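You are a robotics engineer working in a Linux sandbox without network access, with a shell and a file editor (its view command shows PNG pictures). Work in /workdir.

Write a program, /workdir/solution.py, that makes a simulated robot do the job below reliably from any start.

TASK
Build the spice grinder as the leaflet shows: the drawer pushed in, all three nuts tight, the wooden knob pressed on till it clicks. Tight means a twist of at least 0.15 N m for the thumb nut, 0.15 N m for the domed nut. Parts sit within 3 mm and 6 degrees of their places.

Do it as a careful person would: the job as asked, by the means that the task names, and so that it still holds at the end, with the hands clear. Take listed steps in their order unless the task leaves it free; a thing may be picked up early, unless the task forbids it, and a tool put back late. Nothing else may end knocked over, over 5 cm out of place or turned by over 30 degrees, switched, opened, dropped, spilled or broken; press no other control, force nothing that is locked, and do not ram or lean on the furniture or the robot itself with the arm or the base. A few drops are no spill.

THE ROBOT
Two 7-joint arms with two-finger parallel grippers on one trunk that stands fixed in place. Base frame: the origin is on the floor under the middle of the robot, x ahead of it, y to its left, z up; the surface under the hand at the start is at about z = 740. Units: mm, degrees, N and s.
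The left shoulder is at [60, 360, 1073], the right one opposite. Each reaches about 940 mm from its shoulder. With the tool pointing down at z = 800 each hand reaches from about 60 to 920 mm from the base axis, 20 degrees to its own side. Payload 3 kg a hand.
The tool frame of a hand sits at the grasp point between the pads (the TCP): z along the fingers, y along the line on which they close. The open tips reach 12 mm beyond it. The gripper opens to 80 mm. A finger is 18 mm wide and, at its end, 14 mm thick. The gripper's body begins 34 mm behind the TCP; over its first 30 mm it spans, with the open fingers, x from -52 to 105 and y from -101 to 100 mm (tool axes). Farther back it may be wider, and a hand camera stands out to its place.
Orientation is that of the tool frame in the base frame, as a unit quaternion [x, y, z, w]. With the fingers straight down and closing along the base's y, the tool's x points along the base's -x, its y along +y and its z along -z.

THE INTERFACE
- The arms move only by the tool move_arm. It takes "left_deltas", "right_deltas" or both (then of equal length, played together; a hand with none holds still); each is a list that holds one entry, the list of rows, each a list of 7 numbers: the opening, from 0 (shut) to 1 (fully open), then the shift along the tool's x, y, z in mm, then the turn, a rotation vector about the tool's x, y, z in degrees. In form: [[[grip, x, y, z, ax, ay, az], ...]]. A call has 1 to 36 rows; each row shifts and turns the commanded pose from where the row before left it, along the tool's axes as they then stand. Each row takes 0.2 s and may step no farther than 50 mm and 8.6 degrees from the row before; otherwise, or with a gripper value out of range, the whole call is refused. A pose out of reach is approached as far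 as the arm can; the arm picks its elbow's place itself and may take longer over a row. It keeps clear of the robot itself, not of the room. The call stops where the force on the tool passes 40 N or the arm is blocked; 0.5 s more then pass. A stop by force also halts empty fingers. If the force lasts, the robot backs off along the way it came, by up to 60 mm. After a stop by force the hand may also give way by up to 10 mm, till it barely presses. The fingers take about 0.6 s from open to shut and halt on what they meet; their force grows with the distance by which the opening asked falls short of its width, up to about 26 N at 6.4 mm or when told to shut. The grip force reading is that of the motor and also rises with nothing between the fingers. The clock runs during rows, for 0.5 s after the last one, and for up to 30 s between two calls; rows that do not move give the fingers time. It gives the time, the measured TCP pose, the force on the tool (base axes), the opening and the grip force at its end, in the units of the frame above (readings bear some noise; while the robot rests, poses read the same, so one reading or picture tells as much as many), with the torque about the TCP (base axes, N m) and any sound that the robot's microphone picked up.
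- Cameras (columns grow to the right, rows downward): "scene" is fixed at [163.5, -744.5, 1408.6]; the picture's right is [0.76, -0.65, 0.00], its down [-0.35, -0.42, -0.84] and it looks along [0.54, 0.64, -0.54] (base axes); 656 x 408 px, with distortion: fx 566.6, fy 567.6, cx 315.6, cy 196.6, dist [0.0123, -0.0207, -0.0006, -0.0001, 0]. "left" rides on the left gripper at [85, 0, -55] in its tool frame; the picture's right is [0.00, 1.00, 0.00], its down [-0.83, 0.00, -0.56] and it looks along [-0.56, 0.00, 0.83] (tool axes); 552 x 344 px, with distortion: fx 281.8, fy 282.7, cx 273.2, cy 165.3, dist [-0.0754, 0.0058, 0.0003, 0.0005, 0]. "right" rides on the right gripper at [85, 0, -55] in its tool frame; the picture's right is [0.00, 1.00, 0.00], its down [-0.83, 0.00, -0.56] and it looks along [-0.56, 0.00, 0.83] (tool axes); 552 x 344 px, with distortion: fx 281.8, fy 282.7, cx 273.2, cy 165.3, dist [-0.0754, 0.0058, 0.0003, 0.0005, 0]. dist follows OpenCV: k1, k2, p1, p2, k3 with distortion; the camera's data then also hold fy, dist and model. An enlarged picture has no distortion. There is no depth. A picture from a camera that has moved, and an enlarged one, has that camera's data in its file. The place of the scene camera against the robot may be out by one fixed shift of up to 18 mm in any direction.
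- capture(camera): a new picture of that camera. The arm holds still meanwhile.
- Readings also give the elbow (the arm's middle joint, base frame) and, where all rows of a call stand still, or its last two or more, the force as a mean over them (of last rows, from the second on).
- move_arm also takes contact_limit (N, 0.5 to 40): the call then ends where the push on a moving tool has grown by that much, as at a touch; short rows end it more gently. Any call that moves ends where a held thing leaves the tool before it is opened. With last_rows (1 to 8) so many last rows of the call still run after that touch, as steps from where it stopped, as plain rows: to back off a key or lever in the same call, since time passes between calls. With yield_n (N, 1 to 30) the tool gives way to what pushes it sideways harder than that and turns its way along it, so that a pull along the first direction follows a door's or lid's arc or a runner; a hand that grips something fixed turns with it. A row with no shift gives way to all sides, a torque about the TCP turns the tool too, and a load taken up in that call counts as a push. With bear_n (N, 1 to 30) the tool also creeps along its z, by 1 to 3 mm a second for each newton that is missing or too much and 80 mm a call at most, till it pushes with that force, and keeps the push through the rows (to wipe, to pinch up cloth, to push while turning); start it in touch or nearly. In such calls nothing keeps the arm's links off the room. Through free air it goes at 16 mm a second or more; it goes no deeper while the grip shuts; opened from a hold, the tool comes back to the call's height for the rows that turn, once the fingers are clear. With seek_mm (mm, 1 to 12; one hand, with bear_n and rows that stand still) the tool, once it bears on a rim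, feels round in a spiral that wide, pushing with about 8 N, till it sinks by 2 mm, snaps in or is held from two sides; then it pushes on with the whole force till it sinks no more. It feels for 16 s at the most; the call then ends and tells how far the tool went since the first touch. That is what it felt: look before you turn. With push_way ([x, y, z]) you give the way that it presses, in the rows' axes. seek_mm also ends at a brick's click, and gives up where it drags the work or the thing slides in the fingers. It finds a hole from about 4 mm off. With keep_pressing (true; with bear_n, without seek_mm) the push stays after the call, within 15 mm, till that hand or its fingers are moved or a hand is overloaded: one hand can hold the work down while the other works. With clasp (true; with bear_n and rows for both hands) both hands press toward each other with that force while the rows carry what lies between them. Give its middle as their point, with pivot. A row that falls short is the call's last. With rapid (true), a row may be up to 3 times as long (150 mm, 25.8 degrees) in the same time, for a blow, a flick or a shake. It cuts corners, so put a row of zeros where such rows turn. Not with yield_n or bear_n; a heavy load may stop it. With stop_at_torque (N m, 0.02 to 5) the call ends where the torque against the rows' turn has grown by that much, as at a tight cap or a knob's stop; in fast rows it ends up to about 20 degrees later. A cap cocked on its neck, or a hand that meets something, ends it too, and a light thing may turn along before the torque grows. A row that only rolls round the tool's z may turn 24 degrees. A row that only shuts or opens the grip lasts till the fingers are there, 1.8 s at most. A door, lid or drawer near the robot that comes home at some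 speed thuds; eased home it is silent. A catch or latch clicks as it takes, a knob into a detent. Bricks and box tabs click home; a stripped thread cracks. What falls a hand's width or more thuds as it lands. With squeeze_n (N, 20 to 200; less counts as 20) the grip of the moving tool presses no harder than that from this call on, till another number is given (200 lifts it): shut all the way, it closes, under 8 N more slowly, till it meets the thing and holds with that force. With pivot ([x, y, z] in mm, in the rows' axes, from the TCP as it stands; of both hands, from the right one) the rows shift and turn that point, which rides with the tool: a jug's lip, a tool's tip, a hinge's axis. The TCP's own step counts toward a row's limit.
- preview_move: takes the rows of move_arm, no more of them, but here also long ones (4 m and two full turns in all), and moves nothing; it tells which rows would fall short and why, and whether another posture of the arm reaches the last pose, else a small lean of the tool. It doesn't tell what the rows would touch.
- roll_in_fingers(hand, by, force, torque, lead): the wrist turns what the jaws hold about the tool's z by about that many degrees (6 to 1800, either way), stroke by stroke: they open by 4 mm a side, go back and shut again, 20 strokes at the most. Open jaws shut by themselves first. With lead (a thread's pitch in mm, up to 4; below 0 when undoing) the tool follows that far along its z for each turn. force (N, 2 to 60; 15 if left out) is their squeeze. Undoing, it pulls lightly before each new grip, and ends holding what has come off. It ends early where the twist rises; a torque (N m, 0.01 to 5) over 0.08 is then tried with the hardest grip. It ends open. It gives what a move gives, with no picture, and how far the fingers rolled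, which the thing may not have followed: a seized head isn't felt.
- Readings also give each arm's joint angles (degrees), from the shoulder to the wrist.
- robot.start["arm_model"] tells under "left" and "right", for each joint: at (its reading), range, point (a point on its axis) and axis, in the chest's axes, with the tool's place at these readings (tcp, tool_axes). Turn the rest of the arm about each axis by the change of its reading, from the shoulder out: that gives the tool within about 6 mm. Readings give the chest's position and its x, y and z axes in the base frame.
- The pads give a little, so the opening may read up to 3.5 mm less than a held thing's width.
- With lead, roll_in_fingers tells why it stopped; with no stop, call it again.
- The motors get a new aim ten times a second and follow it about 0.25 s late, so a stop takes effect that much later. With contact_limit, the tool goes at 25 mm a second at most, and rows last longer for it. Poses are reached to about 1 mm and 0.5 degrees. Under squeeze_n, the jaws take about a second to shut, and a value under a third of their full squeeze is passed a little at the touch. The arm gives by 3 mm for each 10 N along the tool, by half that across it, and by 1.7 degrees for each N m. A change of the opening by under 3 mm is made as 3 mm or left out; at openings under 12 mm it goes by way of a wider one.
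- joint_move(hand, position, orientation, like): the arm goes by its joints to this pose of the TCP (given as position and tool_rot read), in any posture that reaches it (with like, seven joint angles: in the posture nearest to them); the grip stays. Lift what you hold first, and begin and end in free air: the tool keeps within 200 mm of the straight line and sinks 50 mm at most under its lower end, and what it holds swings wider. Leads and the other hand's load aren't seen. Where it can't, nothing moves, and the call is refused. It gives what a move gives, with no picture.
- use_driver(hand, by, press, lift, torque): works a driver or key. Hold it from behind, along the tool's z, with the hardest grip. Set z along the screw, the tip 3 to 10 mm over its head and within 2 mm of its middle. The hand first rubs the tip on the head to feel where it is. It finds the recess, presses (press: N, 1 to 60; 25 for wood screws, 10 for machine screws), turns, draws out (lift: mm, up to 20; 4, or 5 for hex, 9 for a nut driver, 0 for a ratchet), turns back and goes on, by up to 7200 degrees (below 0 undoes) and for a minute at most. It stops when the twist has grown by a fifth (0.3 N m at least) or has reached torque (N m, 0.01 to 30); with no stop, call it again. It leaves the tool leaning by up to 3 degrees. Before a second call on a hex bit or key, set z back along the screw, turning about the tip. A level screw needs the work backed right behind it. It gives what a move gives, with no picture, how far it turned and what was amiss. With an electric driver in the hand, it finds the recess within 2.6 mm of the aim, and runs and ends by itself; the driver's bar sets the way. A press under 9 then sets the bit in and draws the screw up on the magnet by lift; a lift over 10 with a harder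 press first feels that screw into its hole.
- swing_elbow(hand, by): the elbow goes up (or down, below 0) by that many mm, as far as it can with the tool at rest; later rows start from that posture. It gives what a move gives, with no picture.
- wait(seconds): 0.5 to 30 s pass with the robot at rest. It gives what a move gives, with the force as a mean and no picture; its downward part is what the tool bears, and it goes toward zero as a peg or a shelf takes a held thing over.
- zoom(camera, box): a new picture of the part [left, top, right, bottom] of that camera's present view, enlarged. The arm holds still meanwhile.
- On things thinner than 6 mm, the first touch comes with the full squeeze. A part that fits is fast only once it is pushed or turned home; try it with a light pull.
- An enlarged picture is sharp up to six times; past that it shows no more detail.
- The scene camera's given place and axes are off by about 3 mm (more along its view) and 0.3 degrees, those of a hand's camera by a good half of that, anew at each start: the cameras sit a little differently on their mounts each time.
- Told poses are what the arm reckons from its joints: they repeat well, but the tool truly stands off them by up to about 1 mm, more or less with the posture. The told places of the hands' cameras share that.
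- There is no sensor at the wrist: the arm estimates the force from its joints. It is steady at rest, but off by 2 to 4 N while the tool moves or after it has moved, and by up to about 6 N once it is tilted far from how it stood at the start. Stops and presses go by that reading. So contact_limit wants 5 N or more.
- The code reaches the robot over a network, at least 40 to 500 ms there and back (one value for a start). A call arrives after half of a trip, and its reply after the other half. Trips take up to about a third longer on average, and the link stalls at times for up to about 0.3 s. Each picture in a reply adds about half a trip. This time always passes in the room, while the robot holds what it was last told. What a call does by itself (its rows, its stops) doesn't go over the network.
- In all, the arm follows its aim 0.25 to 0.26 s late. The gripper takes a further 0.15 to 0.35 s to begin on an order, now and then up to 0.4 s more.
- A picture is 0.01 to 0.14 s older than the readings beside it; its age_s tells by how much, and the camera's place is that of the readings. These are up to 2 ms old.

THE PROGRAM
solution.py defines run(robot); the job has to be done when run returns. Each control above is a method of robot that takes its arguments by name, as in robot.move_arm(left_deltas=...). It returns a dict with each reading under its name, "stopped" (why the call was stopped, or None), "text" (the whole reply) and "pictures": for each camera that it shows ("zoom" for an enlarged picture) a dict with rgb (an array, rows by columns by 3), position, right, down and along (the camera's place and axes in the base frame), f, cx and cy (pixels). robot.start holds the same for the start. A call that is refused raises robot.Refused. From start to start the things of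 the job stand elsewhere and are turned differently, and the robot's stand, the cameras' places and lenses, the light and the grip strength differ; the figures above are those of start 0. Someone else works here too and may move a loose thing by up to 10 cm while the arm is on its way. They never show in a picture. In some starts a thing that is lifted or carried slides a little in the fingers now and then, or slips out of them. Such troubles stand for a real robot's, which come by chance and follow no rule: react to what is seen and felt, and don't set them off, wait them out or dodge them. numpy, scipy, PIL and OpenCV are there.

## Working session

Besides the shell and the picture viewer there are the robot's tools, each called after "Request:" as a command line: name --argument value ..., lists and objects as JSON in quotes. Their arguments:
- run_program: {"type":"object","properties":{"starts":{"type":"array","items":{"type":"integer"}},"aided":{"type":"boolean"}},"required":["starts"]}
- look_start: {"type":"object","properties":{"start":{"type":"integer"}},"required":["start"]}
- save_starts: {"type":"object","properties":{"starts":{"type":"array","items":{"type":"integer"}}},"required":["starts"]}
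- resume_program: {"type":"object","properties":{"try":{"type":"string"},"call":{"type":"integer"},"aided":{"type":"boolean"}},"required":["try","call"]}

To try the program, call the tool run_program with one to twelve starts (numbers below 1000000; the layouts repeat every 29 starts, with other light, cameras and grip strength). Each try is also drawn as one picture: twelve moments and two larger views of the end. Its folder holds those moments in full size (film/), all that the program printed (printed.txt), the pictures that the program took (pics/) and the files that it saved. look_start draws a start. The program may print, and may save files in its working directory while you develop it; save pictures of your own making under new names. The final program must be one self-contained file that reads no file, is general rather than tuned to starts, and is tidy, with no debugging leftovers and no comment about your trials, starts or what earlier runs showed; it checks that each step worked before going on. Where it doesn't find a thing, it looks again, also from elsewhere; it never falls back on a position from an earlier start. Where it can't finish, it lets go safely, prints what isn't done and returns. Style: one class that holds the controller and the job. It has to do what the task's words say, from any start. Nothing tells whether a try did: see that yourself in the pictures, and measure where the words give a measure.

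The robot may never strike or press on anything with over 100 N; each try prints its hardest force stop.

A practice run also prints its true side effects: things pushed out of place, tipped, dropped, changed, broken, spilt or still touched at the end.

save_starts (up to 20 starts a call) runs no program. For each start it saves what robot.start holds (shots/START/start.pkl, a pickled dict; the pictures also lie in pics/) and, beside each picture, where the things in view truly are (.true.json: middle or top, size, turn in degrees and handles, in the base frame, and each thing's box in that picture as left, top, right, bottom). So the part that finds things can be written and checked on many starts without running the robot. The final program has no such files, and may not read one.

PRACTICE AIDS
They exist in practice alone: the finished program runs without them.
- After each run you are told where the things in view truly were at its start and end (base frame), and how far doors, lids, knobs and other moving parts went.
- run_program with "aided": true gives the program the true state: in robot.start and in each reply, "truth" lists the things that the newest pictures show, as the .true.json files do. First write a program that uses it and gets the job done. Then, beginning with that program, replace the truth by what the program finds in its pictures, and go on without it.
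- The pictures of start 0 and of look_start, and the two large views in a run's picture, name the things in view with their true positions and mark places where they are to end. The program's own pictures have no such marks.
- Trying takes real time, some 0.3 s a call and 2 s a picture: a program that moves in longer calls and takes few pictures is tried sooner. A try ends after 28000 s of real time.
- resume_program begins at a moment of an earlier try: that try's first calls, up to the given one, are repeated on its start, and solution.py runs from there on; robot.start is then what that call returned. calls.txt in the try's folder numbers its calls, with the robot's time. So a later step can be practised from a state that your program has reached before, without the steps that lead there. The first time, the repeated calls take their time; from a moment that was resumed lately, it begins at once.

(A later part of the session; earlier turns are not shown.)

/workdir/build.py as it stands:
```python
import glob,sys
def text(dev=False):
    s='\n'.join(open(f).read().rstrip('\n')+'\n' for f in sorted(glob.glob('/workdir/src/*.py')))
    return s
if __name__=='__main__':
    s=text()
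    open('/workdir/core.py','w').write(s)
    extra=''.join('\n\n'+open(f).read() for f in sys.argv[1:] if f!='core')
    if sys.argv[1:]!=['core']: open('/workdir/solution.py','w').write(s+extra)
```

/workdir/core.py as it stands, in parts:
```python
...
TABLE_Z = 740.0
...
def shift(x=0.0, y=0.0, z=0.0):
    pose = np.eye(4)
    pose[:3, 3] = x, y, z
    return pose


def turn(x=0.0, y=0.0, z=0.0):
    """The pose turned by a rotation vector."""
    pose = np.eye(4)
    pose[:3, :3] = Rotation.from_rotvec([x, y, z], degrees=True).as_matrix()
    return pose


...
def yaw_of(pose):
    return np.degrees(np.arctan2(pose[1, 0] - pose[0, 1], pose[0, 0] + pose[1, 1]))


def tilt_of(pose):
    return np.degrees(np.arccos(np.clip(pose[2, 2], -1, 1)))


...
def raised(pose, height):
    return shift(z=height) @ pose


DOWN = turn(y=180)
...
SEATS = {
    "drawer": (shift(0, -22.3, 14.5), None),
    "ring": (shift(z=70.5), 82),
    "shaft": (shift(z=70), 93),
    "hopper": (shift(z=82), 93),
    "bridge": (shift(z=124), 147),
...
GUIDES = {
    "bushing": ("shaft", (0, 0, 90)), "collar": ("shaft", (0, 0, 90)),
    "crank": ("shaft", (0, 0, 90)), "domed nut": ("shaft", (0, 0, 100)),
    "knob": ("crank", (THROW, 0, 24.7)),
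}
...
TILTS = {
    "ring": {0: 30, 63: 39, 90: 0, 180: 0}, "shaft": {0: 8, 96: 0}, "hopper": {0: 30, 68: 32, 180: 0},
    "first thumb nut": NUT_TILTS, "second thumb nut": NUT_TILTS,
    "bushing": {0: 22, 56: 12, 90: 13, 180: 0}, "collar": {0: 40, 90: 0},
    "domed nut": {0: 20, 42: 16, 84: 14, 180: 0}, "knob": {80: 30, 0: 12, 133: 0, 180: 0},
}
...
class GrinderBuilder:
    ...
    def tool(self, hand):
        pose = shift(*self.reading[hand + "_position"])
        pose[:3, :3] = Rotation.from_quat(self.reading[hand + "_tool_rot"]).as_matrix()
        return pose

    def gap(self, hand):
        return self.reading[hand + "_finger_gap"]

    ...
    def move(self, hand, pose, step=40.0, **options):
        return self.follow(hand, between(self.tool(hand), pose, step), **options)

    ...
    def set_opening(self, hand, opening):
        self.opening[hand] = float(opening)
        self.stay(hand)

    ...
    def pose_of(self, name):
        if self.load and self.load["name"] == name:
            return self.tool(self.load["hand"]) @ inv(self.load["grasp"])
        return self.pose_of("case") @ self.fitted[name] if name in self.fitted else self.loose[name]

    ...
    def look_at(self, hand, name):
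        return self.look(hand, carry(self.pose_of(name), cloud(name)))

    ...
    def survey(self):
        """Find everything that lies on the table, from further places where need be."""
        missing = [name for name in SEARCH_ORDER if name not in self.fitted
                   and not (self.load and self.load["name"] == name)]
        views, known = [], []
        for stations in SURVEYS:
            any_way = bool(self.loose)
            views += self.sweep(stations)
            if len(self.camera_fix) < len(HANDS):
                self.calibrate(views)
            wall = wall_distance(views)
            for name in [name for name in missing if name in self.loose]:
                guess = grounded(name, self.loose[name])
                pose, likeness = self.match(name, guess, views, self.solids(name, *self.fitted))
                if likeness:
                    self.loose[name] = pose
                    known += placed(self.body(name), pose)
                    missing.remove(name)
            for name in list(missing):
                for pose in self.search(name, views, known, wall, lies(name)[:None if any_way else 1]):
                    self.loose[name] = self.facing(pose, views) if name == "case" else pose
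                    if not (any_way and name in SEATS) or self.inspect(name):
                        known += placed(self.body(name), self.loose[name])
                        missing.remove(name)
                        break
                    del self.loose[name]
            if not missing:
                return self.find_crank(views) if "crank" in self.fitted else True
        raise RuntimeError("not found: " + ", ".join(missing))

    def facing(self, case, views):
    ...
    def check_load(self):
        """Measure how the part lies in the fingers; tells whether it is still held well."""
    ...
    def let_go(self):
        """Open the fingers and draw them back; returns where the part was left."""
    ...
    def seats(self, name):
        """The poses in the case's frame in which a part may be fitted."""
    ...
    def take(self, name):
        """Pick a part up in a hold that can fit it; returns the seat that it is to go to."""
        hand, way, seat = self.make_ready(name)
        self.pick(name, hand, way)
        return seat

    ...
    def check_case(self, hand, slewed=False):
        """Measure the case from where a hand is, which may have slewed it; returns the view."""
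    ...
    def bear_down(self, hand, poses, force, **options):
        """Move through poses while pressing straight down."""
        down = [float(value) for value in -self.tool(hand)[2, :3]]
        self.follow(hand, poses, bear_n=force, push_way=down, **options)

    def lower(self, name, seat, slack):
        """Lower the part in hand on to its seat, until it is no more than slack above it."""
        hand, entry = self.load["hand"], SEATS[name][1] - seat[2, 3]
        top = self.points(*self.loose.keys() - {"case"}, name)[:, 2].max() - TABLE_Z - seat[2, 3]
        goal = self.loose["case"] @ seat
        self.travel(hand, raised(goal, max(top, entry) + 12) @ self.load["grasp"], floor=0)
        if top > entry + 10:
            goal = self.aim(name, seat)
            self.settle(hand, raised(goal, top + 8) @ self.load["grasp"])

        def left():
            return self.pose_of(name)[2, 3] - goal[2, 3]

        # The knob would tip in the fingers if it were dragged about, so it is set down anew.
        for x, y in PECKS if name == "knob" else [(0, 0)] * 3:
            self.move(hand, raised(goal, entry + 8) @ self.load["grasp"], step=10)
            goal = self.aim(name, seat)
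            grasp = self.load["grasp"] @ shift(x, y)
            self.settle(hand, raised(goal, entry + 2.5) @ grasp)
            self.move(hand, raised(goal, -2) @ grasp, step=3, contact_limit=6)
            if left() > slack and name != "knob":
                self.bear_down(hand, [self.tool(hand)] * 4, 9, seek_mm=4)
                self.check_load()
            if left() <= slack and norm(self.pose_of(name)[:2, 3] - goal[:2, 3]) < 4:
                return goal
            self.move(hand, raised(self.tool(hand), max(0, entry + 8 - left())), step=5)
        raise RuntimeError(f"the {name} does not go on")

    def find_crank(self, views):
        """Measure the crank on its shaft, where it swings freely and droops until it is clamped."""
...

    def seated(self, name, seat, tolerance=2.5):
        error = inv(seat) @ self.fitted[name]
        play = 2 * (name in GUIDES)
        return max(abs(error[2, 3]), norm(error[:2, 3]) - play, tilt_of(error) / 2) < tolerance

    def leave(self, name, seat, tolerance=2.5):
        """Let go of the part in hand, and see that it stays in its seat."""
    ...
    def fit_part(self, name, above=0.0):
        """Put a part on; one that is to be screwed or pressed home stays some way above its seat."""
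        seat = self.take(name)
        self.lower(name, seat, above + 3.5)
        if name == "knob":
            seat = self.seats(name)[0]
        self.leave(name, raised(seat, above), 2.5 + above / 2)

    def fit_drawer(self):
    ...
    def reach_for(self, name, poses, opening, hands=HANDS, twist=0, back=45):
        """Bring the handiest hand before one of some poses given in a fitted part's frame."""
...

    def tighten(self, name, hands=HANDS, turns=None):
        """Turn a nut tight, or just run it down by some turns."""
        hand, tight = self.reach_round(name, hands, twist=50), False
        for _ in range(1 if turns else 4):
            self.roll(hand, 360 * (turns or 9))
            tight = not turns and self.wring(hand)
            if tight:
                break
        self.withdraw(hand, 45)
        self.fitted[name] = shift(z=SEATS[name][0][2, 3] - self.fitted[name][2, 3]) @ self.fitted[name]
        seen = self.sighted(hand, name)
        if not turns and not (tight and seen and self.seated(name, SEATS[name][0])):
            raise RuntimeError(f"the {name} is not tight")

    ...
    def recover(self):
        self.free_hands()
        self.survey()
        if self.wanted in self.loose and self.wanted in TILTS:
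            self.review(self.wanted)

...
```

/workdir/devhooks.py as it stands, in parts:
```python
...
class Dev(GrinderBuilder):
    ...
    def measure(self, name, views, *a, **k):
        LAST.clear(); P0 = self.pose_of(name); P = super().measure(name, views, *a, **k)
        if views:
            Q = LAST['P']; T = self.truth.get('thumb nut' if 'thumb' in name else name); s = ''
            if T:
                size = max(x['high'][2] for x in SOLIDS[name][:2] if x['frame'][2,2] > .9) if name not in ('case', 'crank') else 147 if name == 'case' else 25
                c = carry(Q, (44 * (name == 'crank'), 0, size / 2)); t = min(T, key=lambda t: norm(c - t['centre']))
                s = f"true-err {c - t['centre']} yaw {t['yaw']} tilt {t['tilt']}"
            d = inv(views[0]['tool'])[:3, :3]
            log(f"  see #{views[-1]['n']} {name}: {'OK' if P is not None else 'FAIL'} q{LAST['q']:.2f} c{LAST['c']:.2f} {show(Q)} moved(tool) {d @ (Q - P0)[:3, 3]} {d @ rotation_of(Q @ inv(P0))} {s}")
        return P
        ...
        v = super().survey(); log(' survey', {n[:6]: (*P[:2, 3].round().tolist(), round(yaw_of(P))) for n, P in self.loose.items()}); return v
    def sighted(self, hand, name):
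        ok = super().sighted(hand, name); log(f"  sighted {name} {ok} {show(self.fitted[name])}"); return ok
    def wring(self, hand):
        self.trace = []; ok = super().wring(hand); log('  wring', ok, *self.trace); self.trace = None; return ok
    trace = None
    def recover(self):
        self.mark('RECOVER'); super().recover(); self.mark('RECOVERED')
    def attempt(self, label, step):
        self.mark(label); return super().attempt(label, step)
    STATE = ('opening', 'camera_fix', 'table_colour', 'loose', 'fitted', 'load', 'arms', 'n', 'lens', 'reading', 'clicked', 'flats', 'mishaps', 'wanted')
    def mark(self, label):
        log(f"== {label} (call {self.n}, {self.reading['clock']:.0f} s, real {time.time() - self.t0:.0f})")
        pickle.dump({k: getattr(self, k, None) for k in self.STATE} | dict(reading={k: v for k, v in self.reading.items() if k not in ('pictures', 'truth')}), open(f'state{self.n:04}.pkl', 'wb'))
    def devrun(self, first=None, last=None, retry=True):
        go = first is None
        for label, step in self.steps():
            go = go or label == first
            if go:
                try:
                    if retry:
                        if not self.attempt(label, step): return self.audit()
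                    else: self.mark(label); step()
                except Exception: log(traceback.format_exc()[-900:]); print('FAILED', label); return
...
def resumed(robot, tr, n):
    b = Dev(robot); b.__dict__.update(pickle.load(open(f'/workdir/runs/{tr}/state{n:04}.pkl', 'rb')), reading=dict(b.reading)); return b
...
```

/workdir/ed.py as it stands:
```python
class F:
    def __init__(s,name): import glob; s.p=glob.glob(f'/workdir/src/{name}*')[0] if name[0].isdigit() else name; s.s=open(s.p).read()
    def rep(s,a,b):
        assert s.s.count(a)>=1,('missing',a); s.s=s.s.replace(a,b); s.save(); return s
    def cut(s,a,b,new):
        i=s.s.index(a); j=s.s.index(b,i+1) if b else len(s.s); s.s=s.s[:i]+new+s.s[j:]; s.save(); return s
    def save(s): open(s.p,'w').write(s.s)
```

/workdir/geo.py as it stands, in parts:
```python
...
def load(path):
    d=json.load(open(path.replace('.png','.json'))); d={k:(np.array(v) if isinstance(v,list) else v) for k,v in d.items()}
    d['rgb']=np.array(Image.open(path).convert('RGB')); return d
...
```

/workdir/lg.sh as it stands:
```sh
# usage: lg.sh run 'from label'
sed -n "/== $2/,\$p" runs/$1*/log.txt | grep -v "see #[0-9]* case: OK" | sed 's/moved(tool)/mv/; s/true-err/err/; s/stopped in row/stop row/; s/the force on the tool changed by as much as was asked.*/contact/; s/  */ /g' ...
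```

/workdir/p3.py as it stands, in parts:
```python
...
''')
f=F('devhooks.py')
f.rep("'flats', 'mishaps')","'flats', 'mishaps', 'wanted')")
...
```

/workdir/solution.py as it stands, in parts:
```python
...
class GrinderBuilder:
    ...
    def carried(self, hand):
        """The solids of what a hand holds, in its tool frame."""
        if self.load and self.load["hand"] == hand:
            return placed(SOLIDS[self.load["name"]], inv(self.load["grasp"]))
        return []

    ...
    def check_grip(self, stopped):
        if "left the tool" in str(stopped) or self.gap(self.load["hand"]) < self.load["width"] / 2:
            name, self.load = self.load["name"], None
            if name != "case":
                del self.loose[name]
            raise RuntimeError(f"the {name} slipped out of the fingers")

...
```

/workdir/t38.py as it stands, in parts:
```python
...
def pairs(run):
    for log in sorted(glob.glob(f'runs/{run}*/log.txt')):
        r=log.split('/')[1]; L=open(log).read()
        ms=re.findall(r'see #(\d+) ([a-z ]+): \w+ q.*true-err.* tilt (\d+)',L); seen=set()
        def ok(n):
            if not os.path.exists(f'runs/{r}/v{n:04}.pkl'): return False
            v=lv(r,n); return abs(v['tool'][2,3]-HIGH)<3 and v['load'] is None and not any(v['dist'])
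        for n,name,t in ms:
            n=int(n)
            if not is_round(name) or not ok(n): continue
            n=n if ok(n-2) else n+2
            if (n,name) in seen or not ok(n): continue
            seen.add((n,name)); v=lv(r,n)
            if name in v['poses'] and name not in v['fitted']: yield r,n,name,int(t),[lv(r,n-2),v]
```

```bash
cd /workdir && python - <<'E'
from ed import F
f=F('70')
f.rep('''        def left():
            return self.pose_of(name)[2, 3] - goal[2, 3]
''','''        def left():
            return self.pose_of(name)[2, 3] - goal[2, 3]

        def astray():
            return norm(self.pose_of(name)[:2, 3] - goal[:2, 3]) > 4
''')
f.rep('''            if left() > slack and name != "knob":
                self.bear_down(hand, [self.tool(hand)] * 4, 9, seek_mm=4)
                self.check_load()
            if left() <= slack and norm(self.pose_of(name)[:2, 3] - goal[:2, 3]) < 4:
                return goal
''','''            for options in ({}, dict(seek_mm=4)):
                if left() > slack and name != "knob":
                    self.bear_down(hand, [self.tool(hand)] * 4, 9, **options)
                    self.check_load()
            if left() <= slack and astray():
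                self.check_case(hand, slewed=True)
                goal = self.loose["case"] @ seat
            if left() <= slack and not astray():
                return goal
''')
f.rep("self.leave(name, raised(seat, above), 2.5 + above / 2)","self.leave(name, raised(seat, above), 5.5 if above else 2.5)")
f.cut('    def wring(self','    def tighten(self','''    def wring(self, hand):
        """Turn a nut with the hardest grip. It is tight once its corners push the jaws apart."""
        middle, opening = self.tool(hand), self.opening[hand]
        for _ in range(4):
            self.move(hand, middle @ turn(z=-45))
            self.set_opening(hand, 0)
            gaps = []
            for _ in range(10):
                self.move(hand, self.tool(hand) @ turn(z=9))
                gaps.append(self.gap(hand))
                if gaps[-1] < opening / 2:
                    raise RuntimeError("the nut has rolled out of the fingers")
            self.set_opening(hand, opening)
            tight = np.max(gaps - np.minimum.accumulate(gaps)) > 0.55
            if tight:
                break
        self.move(hand, middle)
        return tight

''')
f.rep('''        seen = self.sighted(hand, name)
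        if not turns and not''','''        seen = self.sighted(hand, name, slewed=True)
        if not turns and not''')
f.rep('''    def sighted(self, hand, name):
        """Measure the case and a part on it; tells whether the part was seen."""
        view, close = self.check_case(hand), self.look_at(hand, name)''','''    def sighted(self, hand, name, slewed=False):
        """Measure the case and a part on it; tells whether the part was seen."""
        view, close = self.check_case(hand, slewed), self.look_at(hand, name)''')
f.rep('''    def seated(self, name, seat''','''    def search_seat(self, name):
        """Look for a part that is not on the table in its seat; tells whether it is there."""
        waiting = [part for part in SEATS if part not in self.fitted]
        if "case" not in self.loose or waiting[:1] != [name] or name == "drawer":
            return False
        seat = self.fitted[name] = self.seats(name)[0]
        try:
            poses = [shift(z=SEATS[name][1] - seat[2, 3] + 30) @ turn(z=a) @ DOWN for a in range(0, 360, 30)]
            hand, _ = self.reach_for(name, poses, 0, back=40)
            for height in (4, 13, 22):
                self.fitted[name] = raised(seat, height)
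                if self.sighted(hand, name):
                    self.loose[name] = self.loose["case"] @ self.fitted[name]
                    break
        finally:
            del self.fitted[name]
        return name in self.loose

    def seated(self, name, seat''')
f.rep('''        if self.wanted in self.loose and self.wanted in TILTS:''','''        if self.wanted in self.loose and self.wanted in TILTS and self.loose[self.wanted][2, 3] < TABLE_Z + 60:''')
F('60').rep('''            if not missing:
                return self.find_crank(views) if "crank" in self.fitted else True
        raise RuntimeError("not found: " + ", ".join(missing))
''','''            missing = [name for name in missing if not self.search_seat(name)]
            if not missing:
                return self.find_crank(views) if "crank" in self.fitted else True
        raise RuntimeError("not found: " + ", ".join(missing))
''')
F('devhooks.py').rep('''    def sighted(self, hand, name):
        ok = super().sighted(hand, name);''','''    def sighted(self, hand, name, **k):
        ok = super().sighted(hand, name, **k);''')
E
cat e1.py; grep -n "^27[0-3] " runs/046_start34/calls.txt; ls runs/046_start34/state*
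```

```text
def run(robot):
    b=resumed(robot,'041_start11',143); b.mishaps=[]
    b.devrun('ring','ring')
270:270 533.9 s capture
271:271 535.8 s move_arm
272:272 536.8 s move_arm
273:273 538.1 s move_arm
runs/046_start34/state0000.pkl
runs/046_start34/state0013.pkl
runs/046_start34/state0044.pkl
runs/046_start34/state0072.pkl
runs/046_start34/state0082.pkl
runs/046_start34/state0110.pkl
runs/046_start34/state0137.pkl
runs/046_start34/state0158.pkl
runs/046_start34/state0199.pkl
runs/046_start34/state0227.pkl
runs/046_start34/state0240.pkl
runs/046_start34/state0270.pkl
runs/046_start34/state0271.pkl
runs/046_start34/state0300.pkl
runs/046_start34/state0328.pkl
runs/046_start34/state0357.pkl
runs/046_start34/state0385.pkl
runs/046_start34/state0413.pkl
```

```bash
cd /workdir && python - <<'E'
from ed import F
F('70').rep("hand, _ = self.reach_for(name, poses, 0, back=40)","hand, _ = self.reach_for(name, poses, 80, back=40)")
F('60').rep('''            missing = [name for name in missing if not self.search_seat(name)]
            if not missing:
                return self.find_crank(views) if "crank" in self.fitted else True
        raise RuntimeError("not found: " + ", ".join(missing))
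''','''            if not missing:
                break
        if "crank" in self.fitted:
            self.find_crank(views)
        if missing and not (len(missing) == 1 and self.search_seat(missing[0])):
            raise RuntimeError("not found: " + ", ".join(missing))
''')
E
cat > e1.py <<'E'
def run(robot):
    b=resumed(robot,'046_start34',271); b.recover()
    b.devrun('second thumb nut','tighten first')
E
python build.py devhooks.py e1.py
```

```text
(no output)
```

Request:
resume_program --try "046_start34" --call 271 --aided true

```text
start 34: the program ran to its end; ended at 635 s after 61 calls; force stops 8, the hardest at 47 N; side effects: grinder nut0 is still touched; picture: runs/047_start34/film.png
truly, at the start (base frame, mm): spice grinder case middle [454.0, 95.0, 813.0], turned 7.0 degrees; grinder drawer middle [708.0, 167.0, 762.0], turned -71.0 degrees; grinding ring middle [679.0, -9.0, 751.0], turned 70.0 degrees; cone shaft middle [847.0, 282.0, 791.0], turned -86.0 degrees; copper hopper middle [572.0, 435.0, 761.0], turned 156.0 degrees; iron bridge middle [740.0, -136.0, 754.0], turned -81.0 degrees; white bushing middle [504.0, -167.0, 747.0], turned 141.0 degrees; notched collar middle [600.0, -30.0, 744.0], turned -132.0 degrees; red crank middle [463.0, -61.0, 752.0], turned -158.0 degrees; thumb nut middle [766.0, -15.0, 747.0], turned -141.0 degrees; thumb nut middle [739.0, -284.0, 747.0], turned -145.0 degrees; domed nut middle [585.0, -123.0, 749.0], turned 70.0 degrees; wooden knob middle [670.0, -254.0, 754.0], turned -31.0 degrees; grinder parts rest middle [712.0, -140.0, 745.0], turned -81.0 degrees
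truly, at the end (base frame, mm): spice grinder case middle [536.0, 261.0, 813.0], turned -96.0 degrees; grinder drawer middle [514.0, 263.0, 776.0], turned -96.0 degrees; grinding ring middle [536.0, 262.0, 821.0], turned 7.0 degrees; cone shaft middle [536.0, 262.0, 861.0], turned -110.0 degrees; copper hopper middle [537.0, 262.0, 843.0], turned 125.0 degrees; iron bridge middle [536.0, 262.0, 868.0], turned -96.0 degrees; white bushing middle [504.0, -167.0, 747.0], turned 141.0 degrees; notched collar middle [600.0, -30.0, 744.0], turned -132.0 degrees; red crank middle [463.0, -61.0, 752.0], turned -158.0 degrees; thumb nut middle [578.0, 320.0, 866.0], turned -155.0 degrees; thumb nut middle [530.0, 201.0, 880.0], turned 94.0 degrees; domed nut middle [585.0, -123.0, 749.0], turned 70.0 degrees; wooden knob middle [670.0, -254.0, 754.0], turned -31.0 degrees
second thumb nut: the left hand was stopped on its way
second thumb nut: the left hand was stopped on its way
second thumb nut: the left hand was stopped on its way
second thumb nut: the left hand was stopped on its way
second thumb nut: the left hand was stopped on its way
second thumb nut: the left hand was stopped on its way
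second thumb nut: the left hand was stopped on its way
second thumb nut: the left hand was stopped on its way
```

```bash
cd /workdir && cat runs/047_start34/log.txt | sed 's/moved(tool)/mv/; s/true-err/err/; s/  */ /g; s/stopped in row/stop row/; s/the force on the tool changed by as much as was asked.*/contact/' | cut -c1-220 | head -40
```

```text
== RECOVER (call 271, 536 s, real 205)
 see #303 case: OK q0.75 c0.47 [542.77 142.86 739.73] y-76.31 t0.18 mv [1.41 0.56 0.27] [ 0.16 -0.07 -0.18] err [-1.26 0.08 0.23] yaw -76.0 tilt 0
 see #304 second thumb nut: OK q0.81 c0.74 [529.59 201.38 878.31] y-76.31 t0.30 mv [-1.08 0.15 -6.76] [-0.43 -0.07 0. ] err [-0.43 0.35 0.31] yaw 178.0 tilt 0
 sighted second thumb nut True [-59.55 1. 138.76] y-0.00 t0.43
 see #305 case: OK q0.75 c0.48 [543.13 142.18 739.79] y-76.41 t0.25 mv [-0.54 -0.55 -0.06] [ 0.07 -0.02 0.1 ] err [-0.9 -0.5 0.28] yaw -76.0 tilt 0
 see #306 second thumb nut: OK q0.80 c0.75 [529.73 201.46 878.18] y-76.41 t0.35 mv [-0.61 0.57 -2.66] [-0.43 -0.2 -0. ] err [-0.31 0.45 0.18] yaw 178.0 tilt 0
 sighted second thumb nut True [-60.17 0.81 138.66] y-0.00 t0.47
 survey {'leafle': (944.0, -281.0, -74), 'case': (543.0, 142.0, -76), 'rest': (712.0, -139.0, 99), 'crank': (503.0, -45.0, -158), 'knob': (685.0, -263.0, 148), 'collar': (599.0, -31.0, 0), 'bushin': (503.0, -168.0, 0), '
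== RECOVERED (call 306, 595 s, real 245)
== second thumb nut (call 306, 595 s, real 245)
 pick second thumb nut left at [530. 201. 893.] heading -1 lean [-0. -0. 0.]
 see #311 second thumb nut: OK q0.72 c0.77 [529.67 201.05 877.81] y-76.41 t0.37 mv [ 0.04 -0.41 0.37] [-0.01 -0.02 -0. ] err [-0.37 0.04 -0.19] yaw 178.0 tilt 0
 #314 613s l {'contact_limit': 10} p[529.5, 201.4, 892.2] F[-2.1, -1.7, 1.2] gap 40.0 
 gap 23.2
 #317 618s l {} p[533.1, 295.8, 900.1] F[-3.5, 3.0, -10.7] gap 22.7 stop row 10 (left hand): the force on the tool passed its limit at 47 N (the reading 
!! second thumb nut: the left hand was stopped on its way
== RECOVER (call 317, 618 s, real 256)
 put down [500.03 300.06 740. ] y-120.00 t0.00
 #319 620s l {} p[531.5, 302.5, 899.9] F[-2.5, -1.3, -14.1] gap 22.7 stop row 3 (left hand): the force on the tool passed its limit at 40 N (the readings 
!! second thumb nut: the left hand was stopped on its way
== RECOVER (call 319, 620 s, real 259)
 put down [500.03 300.06 740. ] y-120.00 t0.00
 #321 623s l {} p[532.5, 313.0, 900.2] F[0.2, -0.7, -12.9] gap 22.5 stop row 3 (left hand): the force on the tool passed its limit at 46 N (the readings 
!! second thumb nut: the left hand was stopped on its way
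== RECOVER (call 321, 623 s, real 261)
 put down [619.97 320.06 740. ] y-60.00 t0.00
 #323 625s l {} p[544.2, 319.1, 906.2] F[-4.5, -1.3, 1.0] gap 21.6 stop row 3 (left hand): the force on the tool passed its limit at 40 N (the readings 
!! second thumb nut: the left hand was stopped on its way
== RECOVER (call 323, 625 s, real 264)
 put down [619.97 320.06 740. ] y-60.00 t0.00
 #325 628s l {} p[551.9, 317.2, 899.0] F[-0.3, -1.5, 0.4] gap 21.5 stop row 3 (left hand): the force on the tool passed its limit at 40 N (the readings 
!! second thumb nut: the left hand was stopped on its way
== RECOVER (call 325, 628 s, real 266)
 put down [620. 340.07 740. ] y-90.00 t0.00
 #327 630s l {} p[568.6, 321.3, 884.7] F[-1.1, -1.4, 2.1] gap 21.5 stop row 3 (left hand): the force on the tool passed its limit at 40 N (the readings 
!! second thumb nut: the left hand was stopped on its way
== RECOVER (call 327, 630 s, real 268)
 put down [639.97 320.06 740. ] y-60.00 t0.00
 #329 633s l {} p[570.3, 321.0, 878.8] F[-3.2, -0.5, 1.5] gap 21.5 stop row 3 (left hand): the force on the tool passed its limit at 40 N (the readings 
!! second thumb nut: the left hand was stopped on its way
```

```bash
cd /workdir && python - <<'E'
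from ed import F
F('20').rep('''# The parts that go on another part''','''# How far some parts stay above their seats until they are screwed or pressed home.
PROUD = {"bridge": 3, "first thumb nut": 6, "second thumb nut": 6, "domed nut": 6, "knob": 3}
# The parts that go on another part''')
f=F('70')
f.cut('    def search_seat(self','    def fit_drawer(self','''    def seated(self, name, seat, tolerance=2.5):
        error = inv(seat) @ self.fitted[name]
        play = 2 * (name in GUIDES)
        return max(abs(error[2, 3]), norm(error[:2, 3]) - play, tilt_of(error) / 2) < tolerance

    def confirm(self, hand, name, seat):
        """See that a part sits as it should when just put on; if not, it no longer counts as fitted."""
        seat, tolerance = raised(seat, PROUD.get(name, 0)), 5.5 if name in PROUD else 2.5
        self.fitted[name] = seat
        seen = self.sighted(hand, name, slewed=True)
        if not (seen and self.seated(name, seat, 8 if name == "crank" else tolerance)):
            pose = self.loose["case"] @ self.fitted.pop(name)
            self.loose.update({name: pose} if seen else {})
            raise RuntimeError(f"the {name} is not seated")
        if name not in ("bridge", "crank"):
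            self.fitted[name] = seat

    def leave(self, name, seat):
        """Let go of the part in hand, and see that it stays in its seat."""
        hand = self.load["hand"]
        self.let_go()
        del self.loose[name]
        self.confirm(hand, name, seat)

    def search_seat(self, name):
        """Look whether a part that got away has dropped into its seat."""
        seat = self.fitted[name] = self.seats(name)[0]
        poses = [shift(z=SEATS[name][1] - seat[2, 3] + 30) @ turn(z=a) @ DOWN for a in range(0, 360, 30)]
        try:
            hand, _ = self.reach_for(name, poses, 80, back=40)
        finally:
            pose = self.fitted.pop(name)
        self.confirm(hand, name, seat @ turn(z=yaw_of(inv(seat) @ pose)))
        if name == "crank":
            self.loose[name] = self.loose["case"] @ self.fitted.pop(name)

    def fit_part(self, name):
        if name not in self.fitted:
            seat = self.take(name)
            self.lower(name, seat, PROUD.get(name, 0) + 3.5)
            self.leave(name, self.seats(name)[0] if name == "knob" else seat)

''')
f.rep('self.leave("crank", seat, 8)','self.leave("crank", seat)')
f.rep('''        if "knob" not in self.fitted:
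            self.clicked = False
            self.fit_part("knob", 3)
''','''        self.clicked &= "knob" in self.fitted
        self.fit_part("knob")
''')
f.rep('''            self.loose["knob"] = self.loose["case"] @ self.fitted.pop("knob")
''','''            del self.fitted["knob"]
''')
f.rep('''            *[(name, step(self.fit_part, name)) for name in ("ring", "shaft", "hopper")],
            ("bridge", step(self.fit_part, "bridge", 3)),
''','''            *[(name, step(self.fit_part, name)) for name in ("ring", "shaft", "hopper", "bridge")],
''').rep("step(self.fit_part, first, 6)","step(self.fit_part, first)").rep("step(self.fit_part, second, 6)","step(self.fit_part, second)").rep('step(self.fit_part, "domed nut", 6)','step(self.fit_part, "domed nut")')
F('60').rep('''        if missing and not (len(missing) == 1 and self.search_seat(missing[0])):
            raise RuntimeError("not found: " + ", ".join(missing))
''','''        if missing == [self.wanted] and "drawer" in self.fitted:
            self.search_seat(self.wanted)
        elif missing:
            raise RuntimeError("not found: " + ", ".join(missing))
''')
E
python build.py devhooks.py e1.py
```

```text
Traceback (most recent call last):
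  File "<stdin>", line 2, in <module>
  File "/workdir/ed.py", line 4, in rep
    assert s.s.count(a)>=1,('missing',a); s.s=s.s.replace(a,b); s.save(); return s
           ^^^^^^^^^^^^^^^
AssertionError: ('missing', '# The parts that go on another part')
```

Request:
resume_program --try "046_start34" --call 271 --aided true

```text
start 34: the program ran to its end; ended at 632 s after 62 calls; force stops 8, the hardest at 51 N; side effects: grinder nut0 is still touched; picture: runs/048_start34/film.png
truly, at the start (base frame, mm): spice grinder case middle [454.0, 95.0, 813.0], turned 7.0 degrees; grinder drawer middle [708.0, 167.0, 762.0], turned -71.0 degrees; grinding ring middle [679.0, -9.0, 751.0], turned 70.0 degrees; cone shaft middle [847.0, 282.0, 791.0], turned -86.0 degrees; copper hopper middle [572.0, 435.0, 761.0], turned 156.0 degrees; iron bridge middle [740.0, -136.0, 754.0], turned -81.0 degrees; white bushing middle [504.0, -167.0, 747.0], turned 141.0 degrees; notched collar middle [600.0, -30.0, 744.0], turned -132.0 degrees; red crank middle [463.0, -61.0, 752.0], turned -158.0 degrees; thumb nut middle [766.0, -15.0, 747.0], turned -141.0 degrees; thumb nut middle [739.0, -284.0, 747.0], turned -145.0 degrees; domed nut middle [585.0, -123.0, 749.0], turned 70.0 degrees; wooden knob middle [670.0, -254.0, 754.0], turned -31.0 degrees; grinder parts rest middle [712.0, -140.0, 745.0], turned -81.0 degrees
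truly, at the end (base frame, mm): spice grinder case middle [530.0, 274.0, 813.0], turned -98.0 degrees; grinder drawer middle [508.0, 276.0, 776.0], turned -98.0 degrees; grinding ring middle [530.0, 274.0, 821.0], turned 7.0 degrees; cone shaft middle [531.0, 274.0, 861.0], turned -96.0 degrees; copper hopper middle [530.0, 273.0, 843.0], turned 124.0 degrees; iron bridge middle [531.0, 274.0, 868.0], turned -98.0 degrees; white bushing middle [504.0, -167.0, 747.0], turned 141.0 degrees; notched collar middle [600.0, -30.0, 744.0], turned -132.0 degrees; red crank middle [463.0, -61.0, 752.0], turned -158.0 degrees; thumb nut middle [538.0, 333.0, 885.0], turned 168.0 degrees; thumb nut middle [522.0, 214.0, 880.0], turned 90.0 degrees; domed nut middle [585.0, -123.0, 749.0], turned 70.0 degrees; wooden knob middle [670.0, -254.0, 754.0], turned -31.0 degrees
second thumb nut: the left hand was stopped on its way
second thumb nut: the left hand was stopped on its way
second thumb nut: the left hand was stopped on its way
second thumb nut: the left hand was stopped on its way
second thumb nut: the left hand was stopped on its way
second thumb nut: the left hand was stopped on its way
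second thumb nut: the left hand was stopped on its way
second thumb nut: the left hand was stopped on its way
```

```bash
cd /workdir && python - <<'E'
from ed import F
F('25').rep('''# The parts that go on another part''','''# How far some parts stay above their seats until they are screwed or pressed home.
PROUD = {"bridge": 3, "first thumb nut": 6, "second thumb nut": 6, "domed nut": 6, "knob": 3}
# The parts that go on another part''')
f=F('70')
f.cut('    def search_seat(self','    def fit_drawer(self','''    def seated(self, name, seat, tolerance=2.5):
        error = inv(seat) @ self.fitted[name]
        play = 2 * (name in GUIDES)
        return max(abs(error[2, 3]), norm(error[:2, 3]) - play, tilt_of(error) / 2) < tolerance

    def confirm(self, hand, name, seat):
        """See that a part sits as it should when just put on; if not, it no longer counts as fitted."""
        seat, tolerance = raised(seat, PROUD.get(name, 0)), 5.5 if name in PROUD else 2.5
        self.fitted[name] = seat
        seen = self.sighted(hand, name, slewed=True)
        if not (seen and self.seated(name, seat, 8 if name == "crank" else tolerance)):
            pose = self.loose["case"] @ self.fitted.pop(name)
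            self.loose.update({name: pose} if seen else {})
            raise RuntimeError(f"the {name} is not seated")
        if name not in ("bridge", "crank"):
            self.fitted[name] = seat

    def leave(self, name, seat):
        """Let go of the part in hand, and see that it stays in its seat."""
        hand = self.load["hand"]
        self.let_go()
        del self.loose[name]
        self.confirm(hand, name, seat)

    def search_seat(self, name):
        """Look whether a part that got away has dropped into its seat."""
        seat = self.fitted[name] = self.seats(name)[0]
        poses = [shift(z=SEATS[name][1] - seat[2, 3] + 30) @ turn(z=a) @ DOWN for a in range(0, 360, 30)]
        try:
            hand, _ = self.reach_for(name, poses, 80, back=40)
        finally:
            pose = self.fitted.pop(name)
        self.confirm(hand, name, seat @ turn(z=yaw_of(inv(seat) @ pose)))
        if name == "crank":
            self.loose[name] = self.loose["case"] @ self.fitted.pop(name)

    def fit_part(self, name):
        if name not in self.fitted:
            seat = self.take(name)
            self.lower(name, seat, PROUD.get(name, 0) + 3.5)
            self.leave(name, self.seats(name)[0] if name == "knob" else seat)

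''')
f.rep('self.leave("crank", seat, 8)','self.leave("crank", seat)')
f.rep('''        if "knob" not in self.fitted:
            self.clicked = False
            self.fit_part("knob", 3)
''','''        self.clicked &= "knob" in self.fitted
        self.fit_part("knob")
''')
f.rep('''            self.loose["knob"] = self.loose["case"] @ self.fitted.pop("knob")
''','''            del self.fitted["knob"]
''')
f.rep('''            *[(name, step(self.fit_part, name)) for name in ("ring", "shaft", "hopper")],
            ("bridge", step(self.fit_part, "bridge", 3)),
''','''            *[(name, step(self.fit_part, name)) for name in ("ring", "shaft", "hopper", "bridge")],
''').rep("step(self.fit_part, first, 6)","step(self.fit_part, first)").rep("step(self.fit_part, second, 6)","step(self.fit_part, second)").rep('step(self.fit_part, "domed nut", 6)','step(self.fit_part, "domed nut")')
f.rep('''            if self.carried(hand):
                self.move(hand, raised(self.tool(hand), 10), step=5)
                continue
''','''            if self.carried(hand) and self.load["stops"] > 1:
                name = self.load["name"]
                self.let_go()
                del self.loose[name]
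            if self.carried(hand):
                self.move(hand, raised(self.tool(hand), 10), step=5)
                continue
''').rep('''        """After trouble: draw both hands back, with what they hold."""''','''        """After trouble: draw both hands back, with what they hold unless that is caught fast."""''')
f.rep('''grasp=way["grasp"], width=self.gap(hand))''','''grasp=way["grasp"], width=self.gap(hand), stops=0)''')
g=F('60')
g.rep('''        if missing and not (len(missing) == 1 and self.search_seat(missing[0])):
            raise RuntimeError("not found: " + ", ".join(missing))
''','''        if missing and missing == [name for name in SEATS if name not in self.fitted][:1] != ["drawer"]:
            self.search_seat(missing[0])
        elif missing:
            raise RuntimeError("not found: " + ", ".join(missing))
''')
g.rep('''    def check_grip(self, stopped):
''','''    def check_grip(self, stopped):
        self.load["stops"] += "passed its limit" in str(stopped)
''')
E
python build.py devhooks.py e1.py && python -c "import ast;ast.parse(open('solution.py').read())" && grep -n "PROUD\|\"stops\"" solution.py | wc -l
```

```text
5
```

Request:
resume_program --try "046_start34" --call 271 --aided true

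```text
start 34: the program ran to its end; ended at 859 s after 114 calls; force stops 0; side effects: none; picture: runs/049_start34/film.png
truly, at the start (base frame, mm): spice grinder case middle [454.0, 95.0, 813.0], turned 7.0 degrees; grinder drawer middle [708.0, 167.0, 762.0], turned -71.0 degrees; grinding ring middle [679.0, -9.0, 751.0], turned 70.0 degrees; cone shaft middle [847.0, 282.0, 791.0], turned -86.0 degrees; copper hopper middle [572.0, 435.0, 761.0], turned 156.0 degrees; iron bridge middle [740.0, -136.0, 754.0], turned -81.0 degrees; white bushing middle [504.0, -167.0, 747.0], turned 141.0 degrees; notched collar middle [600.0, -30.0, 744.0], turned -132.0 degrees; red crank middle [463.0, -61.0, 752.0], turned -158.0 degrees; thumb nut middle [766.0, -15.0, 747.0], turned -141.0 degrees; thumb nut middle [739.0, -284.0, 747.0], turned -145.0 degrees; domed nut middle [585.0, -123.0, 749.0], turned 70.0 degrees; wooden knob middle [670.0, -254.0, 754.0], turned -31.0 degrees; grinder parts rest middle [712.0, -140.0, 745.0], turned -81.0 degrees
truly, at the end (base frame, mm): spice grinder case middle [543.0, 143.0, 813.0], turned -76.0 degrees; grinder drawer middle [522.0, 137.0, 776.0], turned -76.0 degrees; grinding ring middle [543.0, 142.0, 821.0], turned 30.0 degrees; cone shaft middle [543.0, 142.0, 861.0], turned -74.0 degrees; copper hopper middle [543.0, 142.0, 843.0], turned 145.0 degrees; iron bridge middle [543.0, 142.0, 868.0], turned -77.0 degrees; white bushing middle [504.0, -167.0, 747.0], turned 141.0 degrees; notched collar middle [600.0, -30.0, 744.0], turned -132.0 degrees; red crank middle [463.0, -61.0, 752.0], turned -158.0 degrees; thumb nut middle [529.0, 201.0, 879.0], turned 42.0 degrees; thumb nut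 middle [557.0, 84.0, 879.0], turned -119.0 degrees; domed nut middle [585.0, -123.0, 749.0], turned 70.0 degrees; wooden knob middle [670.0, -254.0, 754.0], turned -31.0 degrees; grinder parts rest middle [712.0, -139.0, 745.0], turned -81.0 degrees
```

```bash
cd /workdir && cat runs/049_start34/log.txt | grep -v "case: OK" | sed 's/moved(tool)/mv/; s/true-err/err/; s/  */ /g; s/stopped in row/stop row/; s/the force on the tool changed by as much as was asked.*/contact/' | cut -c1-420 | head -40
```

```text
== RECOVER (call 271, 536 s, real 2)
 see #304 second thumb nut: OK q0.80 c0.76 [529.33 201.09 878.37] y-76.34 t0.25 mv [-0.68 0.02 -6.62] [-0.28 -0.16 0. ] err [-0.7 0.09 0.37] yaw 178.0 tilt 0
 sighted second thumb nut True [-59.72 0.61 138.63] y-0.00 t0.32
 see #306 second thumb nut: OK q0.78 c0.76 [529.3 201.13 878.4 ] y-76.39 t0.22 mv [-0.53 0.74 -0.67] [-0.36 -0.1 0. ] err [-0.73 0.13 0.4 ] yaw 178.0 tilt 0
 sighted second thumb nut True [-60.38 0.83 138.66] y-0.00 t0.37
 survey {'leafle': (944.0, -281.0, -74), 'case': (543.0, 142.0, -76), 'rest': (712.0, -140.0, 100), 'crank': (503.0, -45.0, -158), 'knob': (685.0, -264.0, 148), 'collar': (599.0, -30.0, 0), 'bushin': (503.0, -167.0, 0), 'domed ': (584.0, -123.0, 0)}
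== RECOVERED (call 306, 594 s, real 41)
== second thumb nut (call 306, 594 s, real 41)
== tighten second (call 306, 594 s, real 41)
 see #309 second thumb nut: OK q0.78 c0.78 [529.17 201.63 877.9 ] y-76.27 t0.27 mv [-0.39 0.35 -0.04] [ 0.09 -0.12 -0. ] err [-0.86 0.64 -0.1 ] yaw 178.0 tilt 0
 sighted second thumb nut True [-60.35 0.39 138.05] y0.00 t0.15
 #311 600s r {'contact_limit': 10} p[529.2, 201.9, 895.6] F[3.0, 0.6, 2.3] gap 35.1 
 #312 662s r {'by': 1800, 'force': 15, 'torque': 0.2, 'lead': 1.0} p[529.6, 201.1, 892.3] F[1.1, 2.6, -0.8] gap 35.8 fingers rolled: 970.0 | strokes: 6
 #313 724s r {'by': 1800, 'force': 15, 'torque': 0.2, 'lead': 1.0} p[529.1, 201.7, 889.9] F[0.0, -1.0, -0.3] gap 34.9 fingers rolled: 900.0 | strokes: 6
 #314 768s r {'by': 1370.0, 'force': 15, 'torque': 0.2, 'lead': 1.0} p[528.8, 201.9, 888.6] F[0.5, 0.3, 0.5] gap 34.8 the twist at the wrist rose to the torque asked for fingers rolled: 364.0 | strokes: 5
 wring True 34.8/-0.02 21.5/0.0 21.6/0.41 21.6/0.43 21.6/0.43 22.4/0.32 23.0/0.18 23.0/0.1 22.3/-0.06 21.6/0.27 22.1/0.43 22.9/0.32 34.9/0.08 34.9/-0.04
 see #331 second thumb nut: OK q0.76 c0.75 [528.84 201.8 871.51] y-75.95 t0.15 mv [0.02 0.64 0.35] [-0.06 -0.16 0. ] err [-0.18 0.79 -0.49] yaw 40.0 tilt 0
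 sighted second thumb nut True [-60.47 -0.25 131.65] y0.00 t0.13
== tighten first (call 331, 787 s, real 157)
 see #334 first thumb nut: OK q0.78 c0.78 [557.42 84.82 873.39] y-30.95 t0.48 mv [-0.2 1.2 -1.51] [ 0.02 -0.1 -0. ] err [-0.63 -0.15 0.39] yaw 115.0 tilt 0
 sighted first thumb nut True [ 60. -0.57 133.78] y45.00 t0.46
 #336 792s r {'contact_limit': 10} p[558.2, 85.2, 889.6] F[1.6, 1.6, -0.2] gap 34.9 
 #341 809s r {'by': 1800, 'force': 15, 'torque': 0.2, 'lead': 1.0} p[557.4, 85.5, 890.7] F[0.7, -1.8, -2.2] gap 35.8 the twist at the wrist rose to the torque asked for fingers rolled: 21.0 | strokes: 2
 wring True 35.8/0.1 21.5/0.13 21.5/0.14 21.5/0.11 21.5/0.15 21.5/0.17 21.5/0.29 21.5/0.17 21.5/0.18 21.5/0.28 21.5/0.34 21.5/0.34 35.5/0.17 35.5/0.12 21.6/0.13 21.6/0.27 21.6/0.39 21.6/0.3 21.6/0.26 21.6/0.4 21.6/0.45 21.6/0.45 21.6/0.45 21.7/0.36 21.7/0.55 35.7/0.18 35.7/0.12 21.7/0.24 21.7/0.45 21.7/0.35 21.7/0.48 21.8/0.56 22.4/0.35 23.0/0.3 22.9/0.17 22.2/0.04 21.6/0.26 21.9/0.48 35.9/0.06 35.9/0.15
 see #384 first thumb nut: OK q0.78 c0.79 [557.4 84.72 872.46] y-31.13 t0.40 mv [-0.33 -0.13 -1.09] [-0.08 -0.23 -0. ] err [0.35 0.7 0.46] yaw -119.0 tilt 0
 sighted first thumb nut True [ 59.76 -0.31 133.09] y45.01 t0.37
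== end (call 384, 859 s, real 206)
AUDIT drawe [0.7, 0.5, -1.0] t0 y0; ring [1.0, -0.2, -0.5] t0; shaft [1.0, -0.2, -0.5] t0; hoppe [1.0, -0.2, 0.0] t0; bridg [1.0, -0.2, 0.0] t0; bushi [291.4, -112.8, -126.5] t0; colla [181.7, 13.5, -141.5] t0; crank [134.6, -127.0, -150.5] t0 y-82; thumb [0.3, 0.4, 0.0] t0; thumb [0.6, -0.7, 0.0] t0; domed [268.3, -23.6, -160.5] t0; knob [326.9, 27.2, -162.5] t80
```

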